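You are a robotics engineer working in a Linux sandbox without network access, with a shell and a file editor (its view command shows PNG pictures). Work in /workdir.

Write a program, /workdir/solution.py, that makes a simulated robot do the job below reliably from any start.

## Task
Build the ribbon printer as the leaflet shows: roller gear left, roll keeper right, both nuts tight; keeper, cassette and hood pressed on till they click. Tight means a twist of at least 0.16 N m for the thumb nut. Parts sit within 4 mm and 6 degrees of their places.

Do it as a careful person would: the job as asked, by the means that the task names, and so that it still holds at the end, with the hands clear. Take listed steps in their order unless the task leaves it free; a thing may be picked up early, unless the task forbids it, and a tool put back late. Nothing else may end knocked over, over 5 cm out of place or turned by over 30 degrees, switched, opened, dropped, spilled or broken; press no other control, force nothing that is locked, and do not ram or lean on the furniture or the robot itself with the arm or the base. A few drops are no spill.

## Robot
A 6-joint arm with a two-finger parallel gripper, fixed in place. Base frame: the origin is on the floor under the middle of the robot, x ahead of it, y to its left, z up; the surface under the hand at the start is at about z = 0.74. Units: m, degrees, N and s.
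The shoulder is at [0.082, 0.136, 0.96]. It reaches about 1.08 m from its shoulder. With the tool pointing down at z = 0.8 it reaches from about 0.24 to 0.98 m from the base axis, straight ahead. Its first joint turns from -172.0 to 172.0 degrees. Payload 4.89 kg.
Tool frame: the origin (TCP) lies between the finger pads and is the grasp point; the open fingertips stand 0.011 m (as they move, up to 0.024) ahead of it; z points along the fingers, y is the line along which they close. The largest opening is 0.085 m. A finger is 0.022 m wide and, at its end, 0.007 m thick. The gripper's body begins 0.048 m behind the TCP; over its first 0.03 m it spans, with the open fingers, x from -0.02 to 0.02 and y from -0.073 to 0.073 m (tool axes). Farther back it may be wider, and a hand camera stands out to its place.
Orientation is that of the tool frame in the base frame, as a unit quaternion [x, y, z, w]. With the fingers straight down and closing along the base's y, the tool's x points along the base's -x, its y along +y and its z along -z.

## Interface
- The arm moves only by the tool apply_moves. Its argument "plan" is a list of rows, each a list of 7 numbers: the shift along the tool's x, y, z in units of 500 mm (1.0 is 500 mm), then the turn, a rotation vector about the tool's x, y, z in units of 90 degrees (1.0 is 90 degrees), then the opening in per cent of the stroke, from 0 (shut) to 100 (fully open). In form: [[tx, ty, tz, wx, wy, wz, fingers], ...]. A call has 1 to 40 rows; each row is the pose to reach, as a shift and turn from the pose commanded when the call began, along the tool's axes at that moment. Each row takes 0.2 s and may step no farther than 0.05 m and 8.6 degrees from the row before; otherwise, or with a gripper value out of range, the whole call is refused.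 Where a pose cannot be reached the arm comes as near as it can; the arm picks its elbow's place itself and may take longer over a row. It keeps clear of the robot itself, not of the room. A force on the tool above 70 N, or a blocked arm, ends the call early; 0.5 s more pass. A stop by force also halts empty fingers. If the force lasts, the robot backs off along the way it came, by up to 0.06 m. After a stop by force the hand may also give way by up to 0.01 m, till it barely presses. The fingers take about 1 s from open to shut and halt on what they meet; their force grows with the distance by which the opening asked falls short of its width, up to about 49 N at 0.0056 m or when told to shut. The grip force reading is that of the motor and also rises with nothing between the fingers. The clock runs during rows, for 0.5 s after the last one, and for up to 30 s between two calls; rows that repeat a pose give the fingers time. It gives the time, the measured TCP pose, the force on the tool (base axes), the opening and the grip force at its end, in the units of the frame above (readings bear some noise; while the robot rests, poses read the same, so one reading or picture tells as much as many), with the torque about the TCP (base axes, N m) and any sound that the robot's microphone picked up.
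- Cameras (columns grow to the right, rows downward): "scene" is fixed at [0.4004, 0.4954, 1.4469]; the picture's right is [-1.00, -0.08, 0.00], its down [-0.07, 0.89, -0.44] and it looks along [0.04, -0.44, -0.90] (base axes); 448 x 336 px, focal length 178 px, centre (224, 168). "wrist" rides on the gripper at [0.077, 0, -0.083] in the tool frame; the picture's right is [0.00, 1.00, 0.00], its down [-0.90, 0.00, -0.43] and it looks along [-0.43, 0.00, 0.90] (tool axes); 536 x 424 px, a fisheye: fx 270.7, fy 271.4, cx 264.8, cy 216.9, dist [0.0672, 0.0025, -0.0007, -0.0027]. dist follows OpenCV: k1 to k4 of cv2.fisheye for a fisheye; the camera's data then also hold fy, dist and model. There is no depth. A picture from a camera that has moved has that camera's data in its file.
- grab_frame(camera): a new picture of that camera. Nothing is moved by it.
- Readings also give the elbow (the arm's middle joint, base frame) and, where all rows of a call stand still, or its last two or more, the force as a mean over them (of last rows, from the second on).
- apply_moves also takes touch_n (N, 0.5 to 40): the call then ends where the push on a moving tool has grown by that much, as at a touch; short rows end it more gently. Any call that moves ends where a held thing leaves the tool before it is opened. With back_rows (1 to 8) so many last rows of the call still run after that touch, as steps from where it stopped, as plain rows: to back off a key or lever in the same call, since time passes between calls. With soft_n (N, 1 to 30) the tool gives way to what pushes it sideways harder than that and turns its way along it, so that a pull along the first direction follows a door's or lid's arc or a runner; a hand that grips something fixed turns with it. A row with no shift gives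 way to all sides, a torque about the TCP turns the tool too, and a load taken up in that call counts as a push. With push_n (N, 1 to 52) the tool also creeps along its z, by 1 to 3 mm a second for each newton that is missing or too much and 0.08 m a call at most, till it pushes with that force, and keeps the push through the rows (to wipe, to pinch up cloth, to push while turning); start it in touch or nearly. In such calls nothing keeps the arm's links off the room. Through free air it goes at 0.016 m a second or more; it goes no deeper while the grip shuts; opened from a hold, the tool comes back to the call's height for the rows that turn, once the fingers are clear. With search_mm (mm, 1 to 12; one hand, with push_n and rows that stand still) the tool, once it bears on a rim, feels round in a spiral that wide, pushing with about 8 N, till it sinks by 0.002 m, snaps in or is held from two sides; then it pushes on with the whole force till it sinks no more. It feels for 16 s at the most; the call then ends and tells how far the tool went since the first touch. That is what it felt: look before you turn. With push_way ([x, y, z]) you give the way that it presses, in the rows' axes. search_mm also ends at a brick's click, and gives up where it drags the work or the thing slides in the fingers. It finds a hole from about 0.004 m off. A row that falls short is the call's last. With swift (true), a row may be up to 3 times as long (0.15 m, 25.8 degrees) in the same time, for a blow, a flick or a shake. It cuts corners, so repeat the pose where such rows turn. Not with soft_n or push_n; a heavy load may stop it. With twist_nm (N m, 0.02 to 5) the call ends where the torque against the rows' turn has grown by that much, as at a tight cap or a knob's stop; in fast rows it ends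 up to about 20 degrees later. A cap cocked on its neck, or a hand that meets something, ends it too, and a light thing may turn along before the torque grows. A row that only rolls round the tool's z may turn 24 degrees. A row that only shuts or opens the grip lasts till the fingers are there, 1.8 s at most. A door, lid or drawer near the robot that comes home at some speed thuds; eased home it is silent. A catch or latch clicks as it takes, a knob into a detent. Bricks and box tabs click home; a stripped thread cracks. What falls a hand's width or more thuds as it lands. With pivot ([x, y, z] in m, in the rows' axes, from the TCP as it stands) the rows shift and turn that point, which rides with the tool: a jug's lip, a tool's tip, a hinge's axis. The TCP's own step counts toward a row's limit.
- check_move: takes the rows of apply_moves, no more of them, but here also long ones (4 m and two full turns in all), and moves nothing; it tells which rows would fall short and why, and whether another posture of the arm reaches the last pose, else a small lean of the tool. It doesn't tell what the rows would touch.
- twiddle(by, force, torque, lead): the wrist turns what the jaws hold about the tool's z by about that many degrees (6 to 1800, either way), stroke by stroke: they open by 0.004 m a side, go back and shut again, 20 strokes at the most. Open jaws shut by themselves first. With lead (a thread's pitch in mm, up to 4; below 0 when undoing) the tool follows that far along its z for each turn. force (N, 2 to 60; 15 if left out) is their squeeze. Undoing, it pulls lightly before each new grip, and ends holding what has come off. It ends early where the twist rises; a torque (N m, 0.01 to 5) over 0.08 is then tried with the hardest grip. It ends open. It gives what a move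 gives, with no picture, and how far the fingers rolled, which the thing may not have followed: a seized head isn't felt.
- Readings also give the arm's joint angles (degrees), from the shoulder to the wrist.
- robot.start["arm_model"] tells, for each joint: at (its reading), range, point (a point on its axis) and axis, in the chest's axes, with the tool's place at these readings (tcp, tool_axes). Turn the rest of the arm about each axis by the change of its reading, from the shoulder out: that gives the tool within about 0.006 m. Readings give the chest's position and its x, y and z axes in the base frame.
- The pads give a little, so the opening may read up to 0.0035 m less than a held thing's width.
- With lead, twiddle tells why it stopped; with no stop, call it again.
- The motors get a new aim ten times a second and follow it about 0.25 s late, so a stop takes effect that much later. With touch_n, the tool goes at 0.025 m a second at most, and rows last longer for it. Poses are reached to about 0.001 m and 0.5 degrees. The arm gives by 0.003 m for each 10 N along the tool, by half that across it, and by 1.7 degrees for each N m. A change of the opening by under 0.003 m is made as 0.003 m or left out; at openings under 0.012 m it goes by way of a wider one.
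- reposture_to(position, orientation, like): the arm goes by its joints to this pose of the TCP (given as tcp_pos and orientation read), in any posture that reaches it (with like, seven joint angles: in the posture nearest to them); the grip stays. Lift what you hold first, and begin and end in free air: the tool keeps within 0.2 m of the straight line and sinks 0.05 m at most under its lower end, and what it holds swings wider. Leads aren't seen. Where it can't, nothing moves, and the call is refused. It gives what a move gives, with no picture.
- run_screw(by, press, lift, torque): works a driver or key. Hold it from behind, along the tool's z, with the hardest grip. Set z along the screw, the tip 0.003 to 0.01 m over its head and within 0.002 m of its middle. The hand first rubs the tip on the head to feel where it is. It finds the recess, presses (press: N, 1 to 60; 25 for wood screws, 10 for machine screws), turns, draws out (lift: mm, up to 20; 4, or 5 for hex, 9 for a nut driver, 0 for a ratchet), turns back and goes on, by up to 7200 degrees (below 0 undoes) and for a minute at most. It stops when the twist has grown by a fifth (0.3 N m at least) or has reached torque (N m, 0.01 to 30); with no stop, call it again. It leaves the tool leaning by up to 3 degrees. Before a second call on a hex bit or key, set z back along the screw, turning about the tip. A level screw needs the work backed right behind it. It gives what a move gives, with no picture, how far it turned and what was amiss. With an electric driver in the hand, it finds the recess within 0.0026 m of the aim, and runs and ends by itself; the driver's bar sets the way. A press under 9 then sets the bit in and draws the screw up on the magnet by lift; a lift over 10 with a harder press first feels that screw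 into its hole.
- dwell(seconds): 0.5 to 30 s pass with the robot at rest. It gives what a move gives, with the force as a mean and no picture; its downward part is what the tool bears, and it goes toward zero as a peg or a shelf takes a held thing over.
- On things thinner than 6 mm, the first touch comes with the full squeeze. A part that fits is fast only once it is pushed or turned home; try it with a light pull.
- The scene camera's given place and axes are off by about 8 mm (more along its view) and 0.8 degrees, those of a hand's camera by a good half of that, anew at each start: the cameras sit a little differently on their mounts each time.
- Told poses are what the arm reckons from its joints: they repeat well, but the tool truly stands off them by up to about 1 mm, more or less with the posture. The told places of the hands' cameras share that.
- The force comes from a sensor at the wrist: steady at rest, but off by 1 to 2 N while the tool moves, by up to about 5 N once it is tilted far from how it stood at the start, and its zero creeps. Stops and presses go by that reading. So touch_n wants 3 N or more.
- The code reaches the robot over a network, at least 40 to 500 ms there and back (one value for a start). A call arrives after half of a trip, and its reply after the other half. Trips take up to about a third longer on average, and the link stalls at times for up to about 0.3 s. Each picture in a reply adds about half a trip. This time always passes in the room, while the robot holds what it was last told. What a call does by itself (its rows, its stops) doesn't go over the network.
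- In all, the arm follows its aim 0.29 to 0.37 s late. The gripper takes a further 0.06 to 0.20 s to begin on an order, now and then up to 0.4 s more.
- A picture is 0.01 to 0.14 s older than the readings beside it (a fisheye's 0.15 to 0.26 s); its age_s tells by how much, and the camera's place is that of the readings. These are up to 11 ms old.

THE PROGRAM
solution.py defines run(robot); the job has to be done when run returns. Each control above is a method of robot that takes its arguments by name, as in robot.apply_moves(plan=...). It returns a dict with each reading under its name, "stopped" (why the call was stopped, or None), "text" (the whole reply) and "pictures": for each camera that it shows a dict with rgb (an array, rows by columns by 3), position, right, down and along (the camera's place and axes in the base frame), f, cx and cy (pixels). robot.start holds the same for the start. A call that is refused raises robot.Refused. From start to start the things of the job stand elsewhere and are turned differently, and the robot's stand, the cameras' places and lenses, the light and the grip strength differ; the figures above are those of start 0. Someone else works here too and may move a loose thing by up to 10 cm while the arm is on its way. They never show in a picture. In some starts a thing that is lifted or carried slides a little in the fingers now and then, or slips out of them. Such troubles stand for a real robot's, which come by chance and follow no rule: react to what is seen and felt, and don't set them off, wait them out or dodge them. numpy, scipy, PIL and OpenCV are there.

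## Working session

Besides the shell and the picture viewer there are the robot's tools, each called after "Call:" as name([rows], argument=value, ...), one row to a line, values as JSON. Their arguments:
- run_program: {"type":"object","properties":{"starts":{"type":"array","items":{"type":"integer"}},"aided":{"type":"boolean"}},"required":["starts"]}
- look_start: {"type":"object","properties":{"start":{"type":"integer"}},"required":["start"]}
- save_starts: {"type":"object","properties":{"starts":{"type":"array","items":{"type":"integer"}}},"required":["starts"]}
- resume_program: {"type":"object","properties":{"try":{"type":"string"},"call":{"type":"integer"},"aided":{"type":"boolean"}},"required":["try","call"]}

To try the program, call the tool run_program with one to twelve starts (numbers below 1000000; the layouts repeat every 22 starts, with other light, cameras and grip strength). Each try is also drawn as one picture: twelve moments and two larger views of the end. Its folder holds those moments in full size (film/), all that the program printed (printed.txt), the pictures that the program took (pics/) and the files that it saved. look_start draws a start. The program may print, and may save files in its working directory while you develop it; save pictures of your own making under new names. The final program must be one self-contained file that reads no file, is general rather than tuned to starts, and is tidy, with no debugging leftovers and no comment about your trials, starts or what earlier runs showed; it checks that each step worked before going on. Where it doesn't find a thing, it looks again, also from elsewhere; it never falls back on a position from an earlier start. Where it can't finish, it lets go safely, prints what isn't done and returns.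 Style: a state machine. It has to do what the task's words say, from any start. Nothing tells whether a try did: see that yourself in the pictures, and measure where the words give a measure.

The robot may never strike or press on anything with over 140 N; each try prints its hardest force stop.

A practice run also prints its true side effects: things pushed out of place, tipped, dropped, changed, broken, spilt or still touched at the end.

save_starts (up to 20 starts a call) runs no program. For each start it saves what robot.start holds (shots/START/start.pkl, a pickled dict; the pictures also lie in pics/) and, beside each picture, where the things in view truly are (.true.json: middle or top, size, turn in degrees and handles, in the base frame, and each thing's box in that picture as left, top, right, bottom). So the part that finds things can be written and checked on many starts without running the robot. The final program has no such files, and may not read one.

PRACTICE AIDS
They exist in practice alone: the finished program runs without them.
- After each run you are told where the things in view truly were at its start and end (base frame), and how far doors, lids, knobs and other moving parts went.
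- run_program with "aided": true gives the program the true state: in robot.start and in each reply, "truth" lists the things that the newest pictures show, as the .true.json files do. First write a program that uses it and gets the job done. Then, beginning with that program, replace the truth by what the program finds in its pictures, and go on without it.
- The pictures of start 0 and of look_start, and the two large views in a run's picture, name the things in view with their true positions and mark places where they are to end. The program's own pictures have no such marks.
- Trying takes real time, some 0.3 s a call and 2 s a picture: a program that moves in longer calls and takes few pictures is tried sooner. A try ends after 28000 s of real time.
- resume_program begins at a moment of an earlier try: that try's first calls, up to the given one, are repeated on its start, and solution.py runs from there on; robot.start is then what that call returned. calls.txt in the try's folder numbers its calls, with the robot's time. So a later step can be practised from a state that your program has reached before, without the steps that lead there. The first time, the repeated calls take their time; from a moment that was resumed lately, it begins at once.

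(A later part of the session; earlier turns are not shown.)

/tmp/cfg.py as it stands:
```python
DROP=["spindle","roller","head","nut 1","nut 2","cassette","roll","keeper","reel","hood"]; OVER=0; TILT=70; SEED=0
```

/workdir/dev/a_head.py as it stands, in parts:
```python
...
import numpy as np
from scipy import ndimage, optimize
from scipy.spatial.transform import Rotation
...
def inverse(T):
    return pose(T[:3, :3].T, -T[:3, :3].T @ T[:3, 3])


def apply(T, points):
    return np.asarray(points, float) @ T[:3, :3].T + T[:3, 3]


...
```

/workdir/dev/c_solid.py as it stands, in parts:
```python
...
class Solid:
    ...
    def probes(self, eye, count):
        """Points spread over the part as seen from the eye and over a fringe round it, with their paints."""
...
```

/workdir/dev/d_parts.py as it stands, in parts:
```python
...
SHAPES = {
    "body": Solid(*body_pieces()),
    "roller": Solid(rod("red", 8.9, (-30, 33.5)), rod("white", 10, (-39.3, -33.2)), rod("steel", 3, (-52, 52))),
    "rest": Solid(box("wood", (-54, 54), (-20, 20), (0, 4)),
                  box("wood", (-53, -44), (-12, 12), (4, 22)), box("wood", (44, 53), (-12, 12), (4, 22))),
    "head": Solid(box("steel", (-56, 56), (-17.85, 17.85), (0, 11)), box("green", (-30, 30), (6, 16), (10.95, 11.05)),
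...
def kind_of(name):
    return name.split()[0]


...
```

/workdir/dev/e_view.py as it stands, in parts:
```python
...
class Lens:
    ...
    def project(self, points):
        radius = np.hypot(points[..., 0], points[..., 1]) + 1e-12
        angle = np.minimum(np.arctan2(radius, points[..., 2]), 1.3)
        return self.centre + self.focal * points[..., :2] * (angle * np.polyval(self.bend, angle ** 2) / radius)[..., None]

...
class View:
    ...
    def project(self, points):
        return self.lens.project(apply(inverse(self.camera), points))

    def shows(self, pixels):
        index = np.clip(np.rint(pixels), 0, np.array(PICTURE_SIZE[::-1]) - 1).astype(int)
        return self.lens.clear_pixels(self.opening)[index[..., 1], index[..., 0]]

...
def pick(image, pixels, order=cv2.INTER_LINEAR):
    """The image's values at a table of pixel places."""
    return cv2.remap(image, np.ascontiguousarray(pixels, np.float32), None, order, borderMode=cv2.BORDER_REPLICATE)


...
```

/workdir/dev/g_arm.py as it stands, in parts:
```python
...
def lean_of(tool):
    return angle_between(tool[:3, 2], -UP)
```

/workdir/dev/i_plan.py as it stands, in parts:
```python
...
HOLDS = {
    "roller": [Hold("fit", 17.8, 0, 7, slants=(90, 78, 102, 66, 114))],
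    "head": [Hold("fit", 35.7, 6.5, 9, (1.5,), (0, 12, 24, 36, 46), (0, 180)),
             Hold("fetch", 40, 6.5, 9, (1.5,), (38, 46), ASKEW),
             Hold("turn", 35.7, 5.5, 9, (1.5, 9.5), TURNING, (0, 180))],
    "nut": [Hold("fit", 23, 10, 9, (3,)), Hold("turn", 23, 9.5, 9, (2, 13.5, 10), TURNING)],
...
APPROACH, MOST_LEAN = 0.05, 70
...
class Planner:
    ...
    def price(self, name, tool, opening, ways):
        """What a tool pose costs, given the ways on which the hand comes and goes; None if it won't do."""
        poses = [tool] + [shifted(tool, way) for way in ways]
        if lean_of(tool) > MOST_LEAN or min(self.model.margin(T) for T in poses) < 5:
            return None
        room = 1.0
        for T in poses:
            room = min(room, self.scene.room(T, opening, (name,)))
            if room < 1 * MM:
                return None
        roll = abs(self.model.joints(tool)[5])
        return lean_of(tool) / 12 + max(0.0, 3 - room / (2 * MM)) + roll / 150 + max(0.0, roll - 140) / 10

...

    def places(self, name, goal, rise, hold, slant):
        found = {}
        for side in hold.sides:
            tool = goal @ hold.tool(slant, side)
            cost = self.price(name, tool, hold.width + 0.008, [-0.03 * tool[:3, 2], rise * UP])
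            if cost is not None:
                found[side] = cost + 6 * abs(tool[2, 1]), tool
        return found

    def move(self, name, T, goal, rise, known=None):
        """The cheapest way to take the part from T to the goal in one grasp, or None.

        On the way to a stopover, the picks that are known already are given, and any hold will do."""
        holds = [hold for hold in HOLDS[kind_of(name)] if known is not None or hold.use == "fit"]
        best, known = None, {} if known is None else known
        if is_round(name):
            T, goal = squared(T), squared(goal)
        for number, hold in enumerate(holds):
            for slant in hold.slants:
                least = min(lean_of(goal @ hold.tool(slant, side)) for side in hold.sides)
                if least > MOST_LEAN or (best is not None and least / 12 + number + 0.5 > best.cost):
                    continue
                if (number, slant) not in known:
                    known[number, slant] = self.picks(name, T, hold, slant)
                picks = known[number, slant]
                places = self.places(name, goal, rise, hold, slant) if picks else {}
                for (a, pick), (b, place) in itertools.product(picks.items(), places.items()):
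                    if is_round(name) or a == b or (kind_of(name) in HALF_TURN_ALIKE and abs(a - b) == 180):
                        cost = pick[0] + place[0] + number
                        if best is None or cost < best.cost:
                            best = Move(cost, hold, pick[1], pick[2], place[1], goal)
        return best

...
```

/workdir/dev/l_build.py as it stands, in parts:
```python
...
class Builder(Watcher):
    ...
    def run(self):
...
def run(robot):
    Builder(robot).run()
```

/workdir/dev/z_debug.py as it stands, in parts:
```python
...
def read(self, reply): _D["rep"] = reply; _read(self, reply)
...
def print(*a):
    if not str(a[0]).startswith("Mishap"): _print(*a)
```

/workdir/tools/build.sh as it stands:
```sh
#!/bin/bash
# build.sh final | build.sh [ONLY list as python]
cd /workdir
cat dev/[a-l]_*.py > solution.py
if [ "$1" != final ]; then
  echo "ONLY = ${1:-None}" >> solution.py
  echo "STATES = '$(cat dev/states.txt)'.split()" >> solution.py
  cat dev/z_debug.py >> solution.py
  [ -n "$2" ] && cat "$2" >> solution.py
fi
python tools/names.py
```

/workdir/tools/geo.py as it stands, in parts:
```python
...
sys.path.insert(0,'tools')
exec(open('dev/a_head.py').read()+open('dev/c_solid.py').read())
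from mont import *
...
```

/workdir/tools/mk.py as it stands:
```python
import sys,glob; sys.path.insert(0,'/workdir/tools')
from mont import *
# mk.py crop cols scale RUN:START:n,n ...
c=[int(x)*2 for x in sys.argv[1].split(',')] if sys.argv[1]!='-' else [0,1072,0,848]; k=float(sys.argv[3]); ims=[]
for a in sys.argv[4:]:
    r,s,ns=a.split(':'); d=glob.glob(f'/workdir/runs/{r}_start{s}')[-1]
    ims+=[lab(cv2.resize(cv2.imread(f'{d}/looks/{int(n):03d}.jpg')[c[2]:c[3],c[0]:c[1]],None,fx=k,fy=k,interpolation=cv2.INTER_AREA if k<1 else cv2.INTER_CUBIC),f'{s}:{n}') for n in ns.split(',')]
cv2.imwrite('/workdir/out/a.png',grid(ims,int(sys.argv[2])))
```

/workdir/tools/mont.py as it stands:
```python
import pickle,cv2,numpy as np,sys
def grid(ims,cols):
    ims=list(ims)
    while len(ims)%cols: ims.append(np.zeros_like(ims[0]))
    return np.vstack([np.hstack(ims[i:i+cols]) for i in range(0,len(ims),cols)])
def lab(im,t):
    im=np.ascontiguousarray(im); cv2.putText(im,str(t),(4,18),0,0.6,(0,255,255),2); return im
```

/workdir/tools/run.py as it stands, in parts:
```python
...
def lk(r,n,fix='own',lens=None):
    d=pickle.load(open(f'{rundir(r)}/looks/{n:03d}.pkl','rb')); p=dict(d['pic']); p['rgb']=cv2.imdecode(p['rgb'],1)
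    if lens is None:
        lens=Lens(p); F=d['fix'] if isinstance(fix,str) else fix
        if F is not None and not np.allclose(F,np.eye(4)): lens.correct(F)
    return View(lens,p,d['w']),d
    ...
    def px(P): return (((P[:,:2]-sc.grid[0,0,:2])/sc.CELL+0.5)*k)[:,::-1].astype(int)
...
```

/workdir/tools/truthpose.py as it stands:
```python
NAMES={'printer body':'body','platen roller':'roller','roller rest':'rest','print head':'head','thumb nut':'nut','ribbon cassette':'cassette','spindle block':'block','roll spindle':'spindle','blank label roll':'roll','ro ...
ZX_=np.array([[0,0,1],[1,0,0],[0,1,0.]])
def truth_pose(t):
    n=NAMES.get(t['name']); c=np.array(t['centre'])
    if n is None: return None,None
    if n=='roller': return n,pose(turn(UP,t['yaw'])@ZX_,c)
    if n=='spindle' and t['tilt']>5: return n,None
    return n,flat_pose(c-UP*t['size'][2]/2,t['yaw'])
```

```bash
cd /workdir; cat > tools/ed.py <<'E'
def sub(f,a,b):
    f='/workdir/dev/'+f if '/' not in f else f
    s=open(f).read(); assert s.count(a)==1,(f,a,s.count(a)); open(f,'w').write(s.replace(a,b))
def between(f,a,b,new):
    f='/workdir/dev/'+f if '/' not in f else f
    s=open(f).read(); i=s.index(a); j=s.index(b,i); open(f,'w').write(s[:i]+new+s[j:])
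E
sed -i "/unused local/d" tools/names.py; python - <<'E'
exec(open('/workdir/tools/ed.py').read())
sub('a_head.py','from scipy import ndimage, optimize','from scipy import ndimage')
sub('i_plan.py','''if lean_of(tool) > MOST_LEAN or min(''','''if lean_of(tool) > MOST_LEAN or abs(tool[2, 1]) > 0.55 or min(''')
sub('i_plan.py','''    def places(self, name, goal, rise, hold, slant):
        found = {}
        for side in hold.sides:
            tool = goal @ hold.tool(slant, side)
''','''    def places(self, name, goal, rise, hold, slant, level):
        found = {}
        for side in hold.sides:
            tool = goal @ hold.tool(slant, side)
            if level and abs(tool[2, 1]) > 0.1:
                continue
''')
sub('i_plan.py','''        holds = [hold for hold in HOLDS[kind_of(name)] if known is not None or hold.use == "fit"]
        best, known = None, {} if known is None else known
''','''        stopover = known is not None
        uses = ("fit", "turn", "fetch")[:1 + stopover * (1 + (min(T[2, 2], goal[2, 2]) > 0.99))]
        best, known = None, known if stopover else {}
''')
sub('i_plan.py','''        for number, hold in enumerate(holds):
            for slant in hold.slants:
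''','''        for number, hold in enumerate(HOLDS[kind_of(name)]):
            for slant in hold.slants if hold.use in uses else ():
''')
sub('i_plan.py','self.places(name, goal, rise, hold, slant) if picks','self.places(name, goal, rise, hold, slant, stopover) if picks')
sub('i_plan.py','''uses = ("fit", "turn", "fetch")[:1 + stopover * (1 + (min(T[2, 2], goal[2, 2]) > 0.99))]''','''uses = ["fit"] if not stopover else ["fit", "fetch" if min(T[2, 2], goal[2, 2]) > 0.99 else "turn"]''')
E
python /tmp/t.py; cat /tmp/cfg.py dev/t_drop.py > /tmp/x.py; tools/build.sh None /tmp/x.py
```

```text
nut 1 180 0 turn lean45/45 up0.00 c8.8 37s | turn lean55/35 up1.00 c9.2 1s | fit lean0/0 up1.00 c1.2 0s
nut 1 90 0 turn lean55/35 up1.00 c8.9 1s | fit lean0/0 up1.00 c1.2 0s
nut 1 42 0 fit lean30/12 up1.00 c4.0 1s
keeper 180 0 turn lean60/44 up0.24 c10.0 8s | fit lean0/0 up1.00 c0.1 0s
keeper 149 0 turn lean41/48 up0.50 c8.9 3s | fit lean0/0 up1.00 c0.1 0s
roll 90 0 fit lean54/36 up1.00 c7.9 0s
cassette 180 0 turn lean55/35 up0.00 c11.9 23s | fit lean54/36 up1.00 c8.6 1s | fit lean0/0 up1.00 c1.4 0s
cassette 90 0 fit lean54/36 up1.00 c8.9 1s | fit lean0/0 up1.00 c1.4 0s
cassette 90 1 turn lean0/0 up0.00 c3.1 14s | turn lean45/45 up1.00 c10.6 1s | fit lean0/0 up1.00 c1.9 0s
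head 180 0 turn lean35/55 up0.00 c9.6 1s | fit lean54/36 up1.00 c8.7 0s
reel 90 0 fit lean0/0 up0.00 c0.9 1s
roller 90 0 fit lean0/0 up0.00 c1.7 1s
```

Call:
run_program(starts=[136], aided=true)

```text
start 136: the program ran to its end; ended at 4746 s after 777 calls; force stops 0; side effects: none; picture: runs/019_start136/film.png
truly, at the start (base frame, m): printer body middle [0.534, 0.627, 0.774], turned -2.0 degrees; roll spindle middle [0.245, 0.676, 0.792], turned 101.0 degrees; blank label roll middle [0.201, 0.491, 0.764], turned 138.0 degrees; platen roller middle [0.363, 0.534, 0.759], turned 35.0 degrees; print head middle [0.618, 0.376, 0.745], turned -83.0 degrees; roll keeper middle [0.211, 0.586, 0.747], turned -16.0 degrees; ribbon cassette middle [0.758, 0.514, 0.756], turned -93.0 degrees; roll hood middle [0.7, 0.665, 0.764], turned -5.0 degrees; thumb nut middle [0.677, 0.573, 0.747], turned -172.0 degrees; thumb nut middle [0.807, 0.558, 0.747], turned 23.0 degrees
truly, at the end (base frame, m): printer body middle [0.534, 0.627, 0.774], turned -2.0 degrees; roll spindle middle [0.369, 0.66, 0.796], turned -147.0 degrees; blank label roll middle [0.201, 0.491, 0.764], turned 138.0 degrees; platen roller middle [0.531, 0.558, 0.771], turned -2.0 degrees; print head middle [0.493, 0.431, 0.796], turned -59.0 degrees; roll keeper middle [0.211, 0.586, 0.747], turned -16.0 degrees; ribbon cassette middle [0.758, 0.514, 0.756], turned -93.0 degrees; roll hood middle [0.7, 0.665, 0.764], turned -5.0 degrees; thumb nut middle [0.677, 0.573, 0.747], turned -172.0 degrees; thumb nut middle [0.807, 0.558, 0.747], turned 23.0 degrees
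Not done: head on body, nut 1 on body, nut 2 on body, cassette on body, roll on spindle, keeper on spindle, reel on body, hood on body
```

```bash
cd /workdir; python tools/sm.py 019 | cut -c1-700
```

```text
== 019_start136
   spindle {sweep 1 body=0.00 roller=0.00 nut 1=0.00 nut 2=0.00 cassette=0.00 spindle=0.00 roll=0.00 keeper=0.00 hood=0.00 block=0.00} {!! 1 the printer body wasn't seen} <recover> {sweep 5 roll=0.00} table 0.7393 seat [79.6 1.6 -87.4] {ex 12 True up[-0.00 -0.00 1.00] z52 flat 0.74 free 0.00} {search roll 12} {sweep 1} {ex 16 True up[0.00 0.00 1.00] z25 flat 0.83 free 0.12} {found 16} {!! 19 DROP up1.0 z114} <recover> {search spindle 19} {ex 24 True up[0.08 0.95 -0.30] z21 flat 0.70 free 0.70} {found 24} cost9.5/lean42/65 cpu-plan23 rea[25]:spindle=0.37/2.0mm tak[26]:spindle=0.39/0.4mm ali[28]:block=0.00/0.0mm <find_guide> ali[30]:block=0.00/0.0mm ali[31]:block=0.00/0.0mm ali[32]:block=0.00/
   roller tak[36]:roller=0.43/0.2mm {!! 37 DROP up0.3 z145} <recover> {search roller 37} {ex 42 True up[0.00 1.00 0.00] z10 flat 0.58 free 0.61} {found 42} cpu-plan20 ins=0.9
   head {!! 51 DROP up1.0 z139} <recover> {search head 51} {ex 56 True up[0.00 0.02 -1.00] z6 flat 0.45 free 0.74} {found 56} cost9.8/lean35/55/turnup0.0 cpu-plan35 <set_down> G[60]0.9mm/1.5 {search head 60} {ex 65 False flat 0.17 free 0.06} {ex 68 False flat 0.03 free 0.07} {ex 71 False flat 0.22 free 0.15} {ex 74 False flat 0.26 free 0.11} {sweep 4 head=0.00} {ex 81 False flat 0.05 free 0.07} {ex 84 False flat 0.00 free 0.09} {ex 87 False flat 0.18 free 0.07} {ex 90 False flat 0.27 free 0.10} {sweep 4 head=0.00} {!! 94 there is no place to look from} <recover> {search head 94} {ex 99 False flat 0.18 free 0.09} {ex 102 False flat 0.22 free 0.06} {ex 105 False flat 0.22 free 0.09} {ex 108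 Fa
   END 4746.2 left ['head', 'nut 1', 'nut 2', 'cassette', 'roll', 'keeper', 'reel', 'hood']
```

```bash
cd /workdir; python tools/mk.py - 3 0.5 019:136:1,59,61,62,63,64; grep -n "cpu" runs/019_start136/log.txt | head -12
```

```text
19:     cpu 52
37:     cpu 8
62:     cpu 12
102:     cpu 23
145:     cpu 11
197:     cpu 20
272:     cpu 35
```

View /workdir/out/a.png

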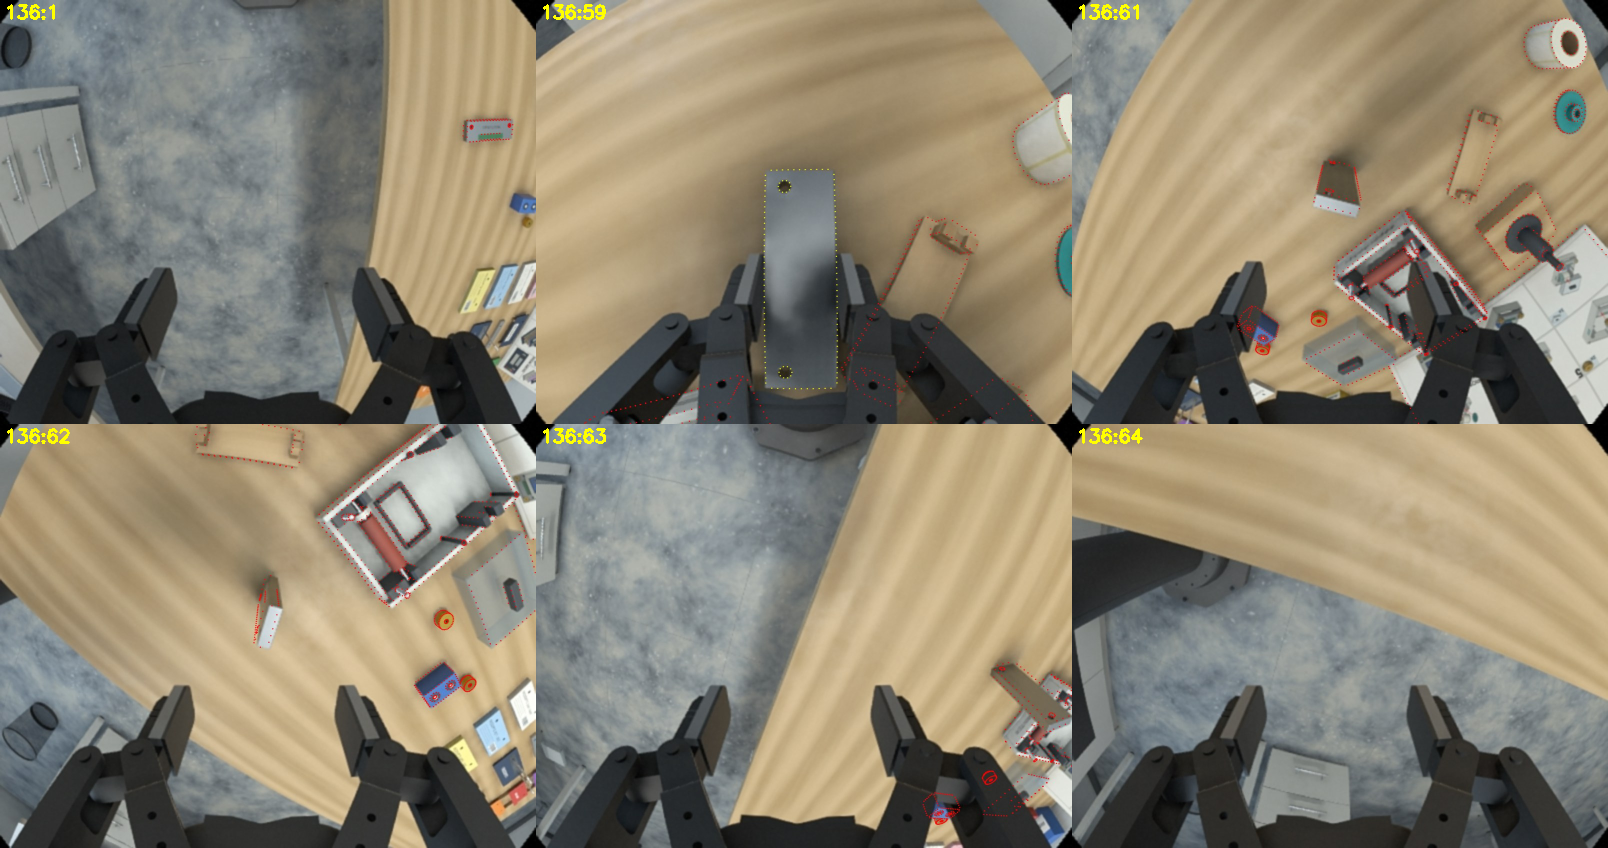

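```bash
cd /workdir; cat > /tmp/t.py <<'E'
exec(open('/workdir/tools/run.py').read())
def raw(v):
    logs=np.log(cv2.GaussianBlur(v.rgb,(0,0),0.6)+4); return np.dstack([logs.mean(2),logs[...,0]-logs[...,1],logs[...,2]-logs[...,1]])
for r in ['019_start136','017_start110','017_start113','017_start115','017_start117','017_start118','017_start122','017_start123','017_start124','017_start125','017_start126','017_start129','017_start130']:
    out=[]
    for n in (1,2,3,12,30,45):
        v,d=lk(r,n); t=raw(v); out.append(' '.join(f'{x:.2f}' for x in (t-v.tones)[0,0]))
    print(r[9:],' | '.join(out))
v,d=lk('019_start136',1); t=raw(v); print('table',np.median(t[50:200,420:450],axis=(0,1)),'floor beige',np.percentile(t[50:250,150:280].reshape(-1,3),(5,50,95),axis=0))
for n in (61,62,63,66,69):
    v,d=lk('019_start136',n); T=d['poses']['head']; sh=SHAPES['head']; P,pa=sh.probes(apply(inverse(T),v.eye),28); P=P[pa=='steel']; px=v.project(apply(T,P)); ok=v.shows(px)
    if ok.sum()>10: print(n,np.percentile(pick(v.tones,px[ok][None])[0],(15,50,85),axis=0).T.round(2).tolist())
E
python /tmp/t.py
```

```text
136 4.94 0.15 -0.33 | 5.15 0.15 -0.32 | 4.99 0.15 -0.32 | 4.80 0.14 -0.29 | 4.92 0.14 -0.28 | 4.86 0.14 -0.30
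110 4.81 0.20 -0.32 | 4.81 0.20 -0.32 | 4.81 0.19 -0.31 | 4.53 0.20 -0.32 | 4.72 0.19 -0.29 | 4.81 0.19 -0.31
113 4.76 0.17 -0.29 | 4.81 0.17 -0.29 | 4.77 0.16 -0.28 | 4.73 0.15 -0.27 | 4.73 0.17 -0.28 | 4.77 0.17 -0.29
115 4.84 0.14 -0.23 | 4.77 0.15 -0.24 | 4.92 0.15 -0.24 | 4.61 0.14 -0.23 | 4.85 0.14 -0.21 | 4.82 0.15 -0.24
117 4.72 0.17 -0.31 | 4.72 0.17 -0.30 | 4.77 0.16 -0.29 | 4.68 0.16 -0.29 | 4.51 0.17 -0.30 | 4.68 0.15 -0.28
118 4.81 0.15 -0.26 | 4.79 0.15 -0.27 | 4.69 0.15 -0.28 | 4.46 0.15 -0.28 | 4.68 0.15 -0.27 | 4.74 0.15 -0.26
122 4.99 0.15 -0.23 | 4.96 0.15 -0.22 | 4.98 0.14 -0.21 | 4.61 0.15 -0.22 | 4.82 0.15 -0.22 | 4.76 0.15 -0.23
123 4.77 0.15 -0.23 | 4.79 0.15 -0.22 | 4.72 0.15 -0.22 | 4.58 0.14 -0.22 | 4.63 0.14 -0.23 | 4.65 0.13 -0.20
124 4.66 0.13 -0.24 | 4.64 0.12 -0.23 | 4.67 0.12 -0.22 | 4.47 0.12 -0.22 | 4.58 0.13 -0.23 | 4.36 0.12 -0.22
125 4.71 0.20 -0.34 | 4.59 0.20 -0.34 | 4.71 0.19 -0.32 | 4.46 0.19 -0.32 | 4.65 0.18 -0.31 | 4.53 0.19 -0.33
126 4.92 0.15 -0.24 | 4.86 0.15 -0.24 | 4.97 0.14 -0.23 | 4.62 0.15 -0.25 | 4.82 0.15 -0.23 | 4.87 0.15 -0.23
129 4.55 0.15 -0.21 | 4.46 0.15 -0.22 | 4.61 0.15 -0.22 | 4.52 0.15 -0.22 | 4.55 0.14 -0.21 | 4.49 0.15 -0.21
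130 4.64 0.19 -0.27 | 4.68 0.19 -0.26 | 4.66 0.19 -0.26 | 4.68 0.18 -0.25 | 4.57 0.17 -0.24 | 4.57 0.18 -0.27
table [ 4.943  0.147 -0.328] floor beige [[ 4.645 -0.085 -0.042]
 [ 4.804 -0.064  0.002]
 [ 4.925 -0.034  0.032]]
61 [[-0.86, -0.82, 0.25], [-0.2, -0.02, -0.01], [0.0, 0.02, 0.33]]
62 [[-0.64, -0.14, 0.4], [-0.2, -0.02, 0.01], [-0.03, 0.04, 0.33]]
63 [[-0.7, -0.59, -0.53], [-0.06, -0.03, -0.02], [0.03, 0.05, 0.12]]
```

```bash
cd /workdir && ls && wc -l dev/*.py && cat tools/build.sh && cat dev/z_debug.py dev/t_drop.py
```

```text
dev
old
out
pics
runs
shots
solution.py
start0
tools
    87 dev/a_head.py
    76 dev/b_kin.py
   144 dev/c_solid.py
    78 dev/d_parts.py
   280 dev/e_view.py
    16 dev/ex1.py
    13 dev/ex2.py
    33 dev/ex3.py
    11 dev/ex4.py
    18 dev/ex5.py
   166 dev/f_find.py
   116 dev/g_arm.py
   208 dev/h_scene.py
   177 dev/i_plan.py
    31 dev/j_jobs.py
   250 dev/k_watch.py
   391 dev/l_build.py
    38 dev/lib0.py
    19 dev/t_drop.py
    52 dev/x_arm.py
   113 dev/z_debug.py
  2317 total
#!/bin/bash
# build.sh final | build.sh [ONLY list as python]
cd /workdir
cat dev/[a-l]_*.py > solution.py
if [ "$1" != final ]; then
  echo "ONLY = ${1:-None}" >> solution.py
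  echo "STATES = '$(cat dev/states.txt)'.split()" >> solution.py
  cat dev/z_debug.py >> solution.py
  [ -n "$2" ] && cat "$2" >> solution.py
fi
python tools/names.py


# ======== debug layer (development only)
import os, time, pickle, traceback
np.set_printoptions(suppress=True, linewidth=200)
_LOG = open("log.txt", "w"); os.makedirs("looks", exist_ok=True)
_D = dict(n=0, t=0.0, b=None, view=None, raw=[], truth={}, calls=0)
def log(*a): _LOG.write(" ".join(map(str, a)) + "\n"); _LOG.flush()
def _r(v, k=1): return "[" + " ".join(f"{x:.{k}f}" for x in np.ravel(v)) + "]"
def _rel(A, B):
    D = inverse(A) @ B; return _r(D[:3, 3] * 1000, 2) + _r(np.degrees(rotvec_of(D[:3, :3])), 1)
def _flush():
    v, b = _D["view"], _D["b"]
    if v is None or b is None: return
    _D["view"] = None
    im = cv2.resize(np.clip(255 * (np.maximum(v.rgb, 0) / 255.) ** 0.8, 0, 255).astype(np.uint8)[..., ::-1], None, fx=2, fy=2, interpolation=cv2.INTER_CUBIC)
    items = [(n, T, (0, 0, 255)) for n, T in b.scene.poses.items()] + ([(b.held, v.tool @ b.grasp, (0, 255, 255))] if b.held else [])
    for n, T, c in items:
        sh = shape_of(n); eye = apply(inverse(T), v.eye)
        if np.linalg.norm(eye - sh.centre) > 0.7: continue
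        P = apply(T, sh.edges(eye, max(1 * MM, min(sh.radius / 8, np.linalg.norm(eye - sh.centre) / 50)))[0]); P = P[unhidden(v, P, b.hiding(v, n))]
        for u in (v.project(P) + 0.5) * 2 - 0.5: cv2.circle(im, (int(u[0] * 16), int(u[1] * 16)), 10, c, -1, cv2.LINE_AA, 4)
    cv2.imwrite(f"looks/{_D['n']:03d}.jpg", im, [1, 88])
_call = Arm.call
def call(self, control, **kw):
    _flush(); T0 = self.tool; h = len(self.heard); _call(self, control, **kw); _D["calls"] += 1
    o = {k: (v if not isinstance(v, list) else _r(v, 2)) for k, v in kw.items() if k != "plan"}; rep = _D["rep"]
    log(f"   {rep['t']:.0f}s", control[:5], len(kw.get("plan", [])), o or "", "d", _r((self.tool - T0)[:3, 3] * 1000), f"z{(self.tool[2, 3] - 0.74) * 1000:.1f}", *(("F", _r(self.force), "M", _r(rep["wrist_torque"], 2)) if o or self.stopped or np.linalg.norm(self.force) > 5 else ()), f"w{self.opening * 1000:.1f}/{rep['gripper_force']:.0f}",
        (self.stopped or "").split(';')[0][:110].replace('the force on the tool changed by as much as was asked','TOUCH'), self.heard[h:] or "", {k: v for k, v in rep.items() if k not in _KEYS and not k.startswith('stopped')} or "")
Arm.call = call
_KEYS = {"stopped", "text", "t", "tcp_pos", "orientation", "ft_force", "wrist_torque", "gripper_width", "gripper_force", "joint angles", "elbow", "chest position", "chest axes", "pictures", "truth", "heard", "mean force", "joints allow a turn about the tool's z of"}
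_read = Arm._read
def read(self, reply): _D["rep"] = reply; _read(self, reply)
Arm._read = read
class _Spy:
    def __init__(s, robot): s.r = robot
    def __getattr__(s, k): return getattr(s.r, k)
    def grab_frame(s, **kw):
        o = s.r.grab_frame(**kw); _D["pic"] = o["pictures"]["wrist"]; _D["truth"] = o.get("truth") or []; return o
_look = Arm.look
def look(self):
    _flush(); v = _look(self); _D["n"] += 1; _D["view"] = v; b = _D["b"]; p = dict(_D["pic"]); p["rgb"] = cv2.imencode(".png", p["rgb"])[1]
    pickle.dump(dict(pic=p, w=self.opening, fix=self.lens.fix, poses=dict(b.scene.poses), held=b.held, grasp=b.grasp, table=b.scene.table, truth=_D["truth"]), open(f"looks/{_D['n']:03d}.pkl", "wb"))
    log("   look", _D["n"]); return v
Arm.look = look
_fit = Watcher.fit
def fit(self, name, views, T, *a, **k):
    F, s = _fit(self, name, views, T, *a, **k)
    _D.setdefault("best", []).append((s, bool(a)))
    if not _D.get("quiet"): log(f"     fit {name} {s:.2f}", _rel(T, F))
    return F, s
Watcher.fit = fit
_sweep = Watcher.sweep
def sweep(self, names, radius):
    v, sc = _sweep(self, names, radius); log("     NOTE sweep", len(v), *[f"{k}={x:.2f}" for k, x in sc.items() if x < 0.5]); return v, sc
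Watcher.sweep = sweep
_search = Watcher.search
def search(self, name): log("     NOTE search", name, _D["n"]); _search(self, name); log("     NOTE found", _D["n"])
Watcher.search = search
_examine = Watcher.examine
def examine(self, name, point):
    _D["quiet"] = True; _D["best"] = []; ok = _examine(self, name, point); _D["quiet"] = False
    T = self.scene.poses.get(name); best = sorted(_D["best"], key=lambda f: -f[0])
    log(f"     NOTE ex {_D['n']} {ok}", *([f"up{_r(T[2, :3], 2)} z{(self.scene.middle(name)[2] - self.scene.table) * 1000:.0f}"] if ok else []), f"flat {max([s for s, k in best if not k], default=0):.2f} free {max([s for s, k in best if k], default=0):.2f}"); return ok
Watcher.examine = examine
_glance = Watcher.glance
def glance(self, view, name):
    P = dict(self.scene.poses); _D["quiet"] = True; _glance(self, view, name); _D["quiet"] = False
    for k in P:
        if apart(P[k], self.scene.poses[k])[0] > 0.001: log("     NOTE glance", k, _D["n"], _rel(P[k], self.scene.poses[k]))
Watcher.glance = glance
_ti = Trouble.__init__
def ti(self, m): _ti(self, m); log("     NOTE !!", _D["n"], m)
Trouble.__init__ = ti
_gauge = Watcher.gauge_grasp
def gauge(self, view):
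    G = self.grasp; ok = _gauge(self, view); D = self.grasp @ inverse(G)
    log(f"     grasp {ok}", _r((apply(self.grasp, shape_of(self.held).centre) - apply(G, shape_of(self.held).centre)) * 1000, 2), _r(np.degrees(rotvec_of(D[:3, :3])))); return ok
Watcher.gauge_grasp = gauge
_TN = {'printer body': 'body', 'platen roller': 'roller', 'print head': 'head', 'thumb nut': 'nut', 'ribbon cassette': 'cassette', 'spindle block': 'block', 'roll spindle': 'spindle', 'blank label roll': 'roll', 'roll keeper': 'keeper', 'roll hood': 'hood'}
def _truth(kinds):
    out = []; body = [t for t in _D["truth"] if t["name"] == "printer body"]
    for t in _D["truth"]:
        if _TN.get(t["name"]) in kinds:
            c = np.array(t["centre"]); y = t["yaw"]
            if body and np.linalg.norm(c - body[0]["centre"]) < 0.12: c = apply(inverse(flat_pose(np.array(body[0]["centre"]) - UP * 0.034, body[0]["yaw"])), c); y = wrap(y - body[0]["yaw"])
            out.append(f"{_TN[t['name']]} {_r(c * 1000, 0)} yaw {y:.0f} tilt {t['tilt']}")
    return "; ".join(out)
def _wrap(name):
    f = getattr(Builder, name)
    def g(self, *a):
        _D["b"] = self; t0 = time.process_time(); job = self.todo[0] if self.todo else None
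        log(f"{name} {job.part if job else ''}", *a)
        r = f(self, *a); _flush()
        if name == "tighten": log(f"     above seat {((self.arm.tool - self.seat @ NUT_GRIP)[2, 3] - 0.035) * 1000:.1f}")
        if name in ("insert", "press") and self.held: log(f"     above seat {self.above_seat * 1000:.1f}")
        if name == "plan" and r == self.reach: log(f"     cost {self.move.cost:.1f} lean {lean_of(self.move.pick):.0f}/{lean_of(self.move.place):.0f} {self.move.hold.use} up{self.move.goal[2, 2]:.1f} open {self.move.opening * 1000:.0f} final {self.final}")
        if name == "feel_table": log("     table", round(self.scene.table, 4), "seat", _r(self.arm.lens.seat[:3, 3] * 1000))
        if name == "verify" and _D["truth"]: log("     TRUTH", _truth((kind_of(job.part),) if job.part != "reel" else ("spindle", "roll", "keeper")))
        if time.process_time() - t0 > 4: log(f"     cpu {time.process_time() - t0:.0f}")
        return r
    g.__name__ = name; setattr(Builder, name, g)
for _n, _f in list(vars(Builder).items()):
    if callable(_f) and _n in STATES: _wrap(_n)
def run(robot):
    b = Builder(_Spy(robot)); _D["b"] = b
    if ONLY: b.todo = [j for j in b.todo if j.part in ONLY]
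    try: b.run()
    except Exception: log(traceback.format_exc()); print("CRASH", traceback.format_exc()[-300:])
    _flush(); log("END", _D["rep"]["t"], "left", [j.part for j in b.todo], _truth(set(_TN.values())))
import builtins; _print = builtins.print
def print(*a):
    if not str(a[0]).startswith("Mishap"): _print(*a)

# ======== practice only: drops each part once, on purpose, to try the recovery
_carry = Builder.carry; _dropped = set(); _rng = None
def carry(self):
    global _rng
    _rng = _rng or np.random.default_rng(int(self.arm.lens.focal[0] * 1000) + SEED)
    name = self.job.part; arm = self.arm
    if name in DROP and name not in _dropped and self.final:
        _dropped.add(name)
        for _ in range(200):
            if _rng.random() < OVER: spot = self.seat[:3, 3] + _rng.normal(0, 0.025, 3) * (1, 1, 0) + UP * _rng.uniform(0.03, 0.07)
            else: spot = self.scene.open_spots(0.06, self.scene.middle("body"))[_rng.integers(4)] + UP * _rng.uniform(0.07, 0.13)
            R = turn(UP, _rng.uniform(-60, 60)) @ arm.tool[:3, :3] @ turn(vec(0, 1, 0), _rng.uniform(-TILT, TILT))
            tool = pose(R, spot + UP * 0.02)
            if lean_of(tool) < 68 and arm.model.margin(tool) > 8 and self.scene.room(tool, 0.085, load=self.load) > 0.016 and self.scene.route(arm.tool, tool, arm.opening, self.load): break
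        self.go(tool); w = arm.asked; arm.grip(arm.opening + 0.012); arm.dwell(); arm.grip(w)
        raise Trouble(f"DROP up{(tool @ self.grasp)[2, 2]:.1f} z{(tool[2, 3] - 0.74) * 1000:.0f}")
    return _carry(self)
Builder.carry = carry
```

```bash
cd /workdir && cat dev/k_watch.py
```

```text
# ---------------------------------------------------------------- keeping track of things

THINGS = ("body", "roller", "head", "nut 1", "nut 2", "cassette", "spindle", "roll", "keeper", "hood", "block")
CERTAIN, SURE, FAIR, LIKELY, FAINT = 0.6, 0.45, 0.38, 0.3, 0.2


class Watcher:
    """Moves the hand about the table and keeps the scene up to date from its camera."""

    def __init__(self, robot):
        self.arm = Arm(robot)
        self.scene = Scene(self.arm.model, 0.74)
        self.planner = Planner(self.scene)
        self.held = self.grasp = self.first_grasp = self.illusion = None
        self.lost = {}

    # Getting about

    @property
    def load(self):
        return None if self.held is None else apply(self.grasp, skin_of(kind_of(self.held)))

    def go(self, goal, opening=None):
        """Travels to a tool pose along a clear way and comes to rest there."""
        arm = self.arm
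        path = self.scene.route(arm.tool, goal, max(arm.opening, opening or 0), self.load)
        if path is None:
            raise Trouble("there is no clear way for the hand")
        arm.asked = arm.asked if opening is None else opening
        if not arm.follow(path + [goal] * 3):
            raise Trouble(f"the arm was stopped on its way ({arm.stopped})")

    def look_at(self, point, skip=0, height=0.115):
        """A picture of this point from above; skipping the handiest viewpoints gives another side."""
        opening = 0.07 if self.held is None else None
        choices = self.planner.viewpoints(point, opening or self.arm.opening, self.load, height)
        if not choices:
            raise Trouble("there is no place to look from")
        self.go(choices[skip % len(choices)][1], opening)
        return self.arm.look()

    def touch_table(self):
        """Feels for the table's height at a bare spot."""
        arm, scene = self.arm, self.scene
        for spot in scene.open_spots(0.035, scene.middle("body")):
            tool = pose(tool_down(bearing(spot - arm.model.base) + 180), spot + UP * (fingertip(0) + 0.025))
            if scene.room(shifted(tool, -0.02 * UP), 0.03) < 0.004:
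                continue
            self.go(tool, 0.0)
            arm.look()
            touched = not arm.shift(-0.04 * UP, 0.003, touch_n=4)
            height = arm.tool[2, 3] - fingertip(0)
            arm.shift(0.04 * UP)
            if touched and abs(height - scene.table) < 0.012:
                return height
        raise Trouble("the table wasn't felt")

    # Things on the table

    def hiding(self, view, name):
        """All that may hide the named thing in this picture."""
        carried = [] if self.held in (name, None) else [(shape_of(self.held), view.tool @ self.grasp)]
        return self.scene.blockers(name) + carried

    def fit(self, name, views, T, spread=None):
        """A thing's pose near T as these pictures show it, and a score from 0 to 1."""
        shape, blockers = shape_of(name), self.hiding(views[-1], name)
        propped = name == "spindle" and T[2, 2] < 0.98
        free = spread or ((5, 5, 3, 4, 4, 5) if propped else (5, 5, 0.7, 0, 0, 4))
        F, support = refine(views, shape, T, free, blockers=blockers)
        likes = np.array([resemblance(view, shape, F, blockers=blockers, on_wood=False) for view in views])[..., 0]
        if spread is None and not propped:
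            F[2, 3] = T[2, 3]
        return F, support * np.average(likes[:, 0], weights=likes[:, 1] + 1e-6)

    def sightings(self, name, view, near, within):
        """Where the picture may show this thing, and not its twin, the likeliest first."""
        scene = self.scene
        twins = [scene.middle(other) for other in scene.poses if other != name and kind_of(other) == kind_of(name)]
        hints = []
        if name == "block" and "spindle" in scene.poses and scene.poses["spindle"][2, 2] > 0.98:
            hints = [vec(*scene.middle("spindle")[:2], scene.table)]
        found = sightings(view, kind_of(name), scene.table, near, within, self.hiding(view, name), hints)
        return sorted([(score, T) for score, T in found
                       if all(np.linalg.norm(apply(T, shape_of(name).centre) - twin) > 0.018 for twin in twins)],
                      key=lambda f: -f[0])

    def relocate(self, name, view, within=0.15):
        """Updates where a thing is from this picture; tells whether it was found there."""
        scene = self.scene
        T, score = self.fit(name, [view], scene.poses[name])
        found = score > SURE or (score > FAINT and apart(T, scene.poses[name])[0] < 2.5 * MM)
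        if score < CERTAIN and within and name not in scene.bases:
            for rival, there in self.sightings(name, view, scene.middle(name), within)[:1]:
                if rival > max(FAIR, score + 0.1 * found):
                    T, found = there, True
        if found:
            scene.move(name, T)
        return found

    def glance(self, view, name):
        """Notes any other loose thing that this picture shows to have been moved."""
        scene = self.scene
        for other in [other for other in THINGS if other in scene.poses and other not in (name, *scene.bases)]:
            if not best_views([view], scene.middle(other)) or np.linalg.norm(view.eye - scene.middle(other)) > 0.35:
                continue
            if self.fit(other, [view], scene.poses[other])[1] < 0.15:
                for score, T in self.sightings(other, view, scene.middle(other), 0.12)[:1]:
                    if score > SURE:
                        scene.move(other, T)

    def tumbled_fits(self, name, views, point):
        """Poses of any kind near this point, each with its score: for a part that may have fallen."""
        scene, fits = self.scene, []
        for middle in scene.blobs(views, name, point, 0.06, 1):
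            for guess in any_poses(views, kind_of(name), middle, self.hiding(views[-1], name)):
                T, score = self.fit(name, views, guess, (4, 4, 4, 10, 10, 10))
                skin = apply(T, skin_of(kind_of(name)))
                sunk = -np.percentile(np.minimum(scene.gaps(skin, (name,)), skin[:, 2] - scene.table), 5)
                fits.append((T, score - 0.04 - max(0.0, sunk - 2 * MM) / 0.02))
        return fits

    def examine(self, name, point):
        """Looks closely at a place, from several sides unless one leaves no doubt; notes the thing if it is there."""
        may_tumble = name in self.lost and kind_of(name) in RESTS
        views, found = [], []
        for skip in (0, 3, 4)[:2 + may_tumble]:
            views.append(self.look_at(point, skip))
            found += self.sightings(name, views[-1], point, 0.07)[:2]
            if name != "spindle" and not may_tumble and found and found[0][0] > CERTAIN:
                break
        guesses = [T for _, T in found] + ([self.scene.poses[name]] if name in self.scene.poses else [])
        T, score = max((self.fit(name, views, T) for T in guesses), key=lambda f: f[1], default=(None, 0))
        if may_tumble:
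            rival, better = max(self.tumbled_fits(name, views, point), key=lambda f: f[1], default=(None, 0))
            if better > score:
                distance, angle = (1, 0) if T is None else apart(nearest_alike(name, rival, T), T)
                T, score = T if distance < 3 * MM and angle < 6 else rival, better
        if score < LIKELY + (FAIR - LIKELY) * (not may_tumble):
            return False
        self.scene.move(name, T)
        self.lost.pop(name, None)
        return True

    def sweep(self, names, radius):
        """Pans over the table until it has shown these things; notes them and gives the pictures and the scores."""
        scene, base = self.scene, self.arm.model.base * (1, 1, 0)
        views, scores = [], dict.fromkeys(names, 0.0)
        first = bearing(self.arm.tool[:3, 3] - base)

        def look(angle):
            tool = pose(tool_down(angle + 180), base + heading(angle) * radius + UP * (scene.table + 0.33))
            self.go(tool, FULL_OPENING if self.held is None else None)
            views.append(self.arm.look())
            for name in sorted((name for name in names if scores[name] < CERTAIN), key=scores.get):
                for score, T in self.sightings(name, views[-1], views[-1].eye, 0.55)[:1]:
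                    if score > max(scores[name], LIKELY):
                        scores[name] = score
                        scene.move(name, T)
            return views[-1]

        def table_ahead(view, angle):
            pixels = view.project(base + UP * scene.table + np.outer(np.arange(0.45, 1.0, 0.02), heading(angle)))
            return ((view.sample("wood", pixels[None])[0] > 0.4) & view.shows(pixels)).sum()

        middle = look(first)
        for way in sorted((1, -1), key=lambda w: -table_ahead(middle, first + 25 * w)):
            view = middle
            for angle in first + way * 22 * np.arange(1, 6):
                body_ahead = "body" in names and "body" in scene.poses \
                    and way * wrap(bearing(scene.middle("body") - base) - angle) > -24
                if abs(angle) > 140 or table_ahead(view, angle - way * 8) < 3 \
                        or (min(scores.values()) > SURE and not body_ahead):
                    break
                view = look(angle)
        return views, scores

    def lose(self, name):
        """Notes that a thing has to be looked for, round the place where it was, before it is used again."""
        self.lost[name] = self.scene.middle(name) if name in self.scene.poses else None

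    def search(self, name):
        """Finds a lost thing: first round its last place, then all over the table."""
        scene, place = self.scene, self.lost[name]
        if place is not None:
            place = vec(*place[:2], scene.table)
            views = [self.look_at(place, skip, 0.22) for skip in (0, 3)]
            if any(self.examine(name, point) for point in self.leads(name, views, place, 0.3)):
                return
        for radius in (0.6, 0.8, 0.45):
            views = self.sweep([name], radius)[0]
            if any(self.examine(name, point) for point in self.leads(name, views, scene.middle("body"), 0.7)):
                return
        raise Trouble(f"the {name} wasn't found")

    def leads(self, name, views, near, within):
        """Points at which a closer look may show the thing, the likeliest first."""
        seen = sorted([(score, apply(T, shape_of(name).centre)) for view in views
                       for score, T in self.sightings(name, view, near, within)], key=lambda f: -f[0])
        points = [point for score, point in seen if score > FAIR]
        points += self.scene.blobs(views, name, near, within) if kind_of(name) in RESTS else []
        points += [self.scene.middle(name)] if name in self.scene.poses else []
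        points += [point for score, point in seen if score > FAINT]
        chosen = []
        for point in points:
            if all(np.linalg.norm((point - other)[:2]) > 0.04 for other in chosen):
                chosen.append(point)
        return chosen[:4]

    # The thing in the hand

    def fit_held(self, view, wide=False):
        """How the held part seems to sit in the fingers, and the share of its edges that bear that out."""
        spread = (5, 1, 5, 1.5, 8, 1.5) if wide else (1, 1, 0.7, 0.7, 1, 0.7)
        T, support = refine([view], shape_of(self.held), view.tool @ self.first_grasp, spread, view.tool[:3, :3],
                            apply(view.tool, (0, 0, 0.015)), (16, 11, 7, 4, 3, 2) if wide else (4, 3, 2, 2))
        return inverse(view.tool) @ T, support

    def note_grasp(self, name, view):
        """Takes a thing out of the scene and into the hand, and learns how far its picture misleads there."""
        self.held = name
        self.grasp = self.first_grasp = inverse(view.tool) @ self.scene.poses[name]
        self.illusion = inverse(self.fit_held(view)[0]) @ self.grasp
        self.scene.remove(name)

    def note_squaring(self, name, view):
        """Notes how far the closing fingers have turned a part that they took askew."""
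        T, closing = self.scene.poses[name], bearing(view.tool[:3, 1])
        middle = self.scene.middle(name)
        between = middle + view.tool[:3, 1] * (view.tool[:3, 1] @ (view.tool[:3, 3] - middle))
        askew = wrap(closing - bearing(T[:3, 1]), 180)
        guesses = [flat_pose(between, askew * share) @ shifted(T, -middle) for share in np.linspace(0, 1, 7)]
        self.scene.put(name, max((self.fit(name, [view], guess) for guess in guesses), key=lambda f: f[1])[0])

    def gauge_grasp(self, view):
        """Measures how the held part sits in the fingers; tells whether it still shows there."""
        near, far = self.fit_held(view), self.fit_held(view, wide=True)
        if far[1] > near[1] + 0.06:
            self.first_grasp = far[0] @ self.illusion
            near = self.fit_held(view)
        self.grasp = near[0] @ self.illusion
        return near[1] > 0.35


def best_views(views, point):
    """Those pictures that show the point, the one with the nearest and steepest look at it first."""
    shown = [view for view in views if view.shows(view.project(point + plan_grid(np.zeros(3), 0.015, 0.015))).all()]
    return sorted(shown, key=lambda view: np.linalg.norm((view.eye - point) * (2, 2, 1)))
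```

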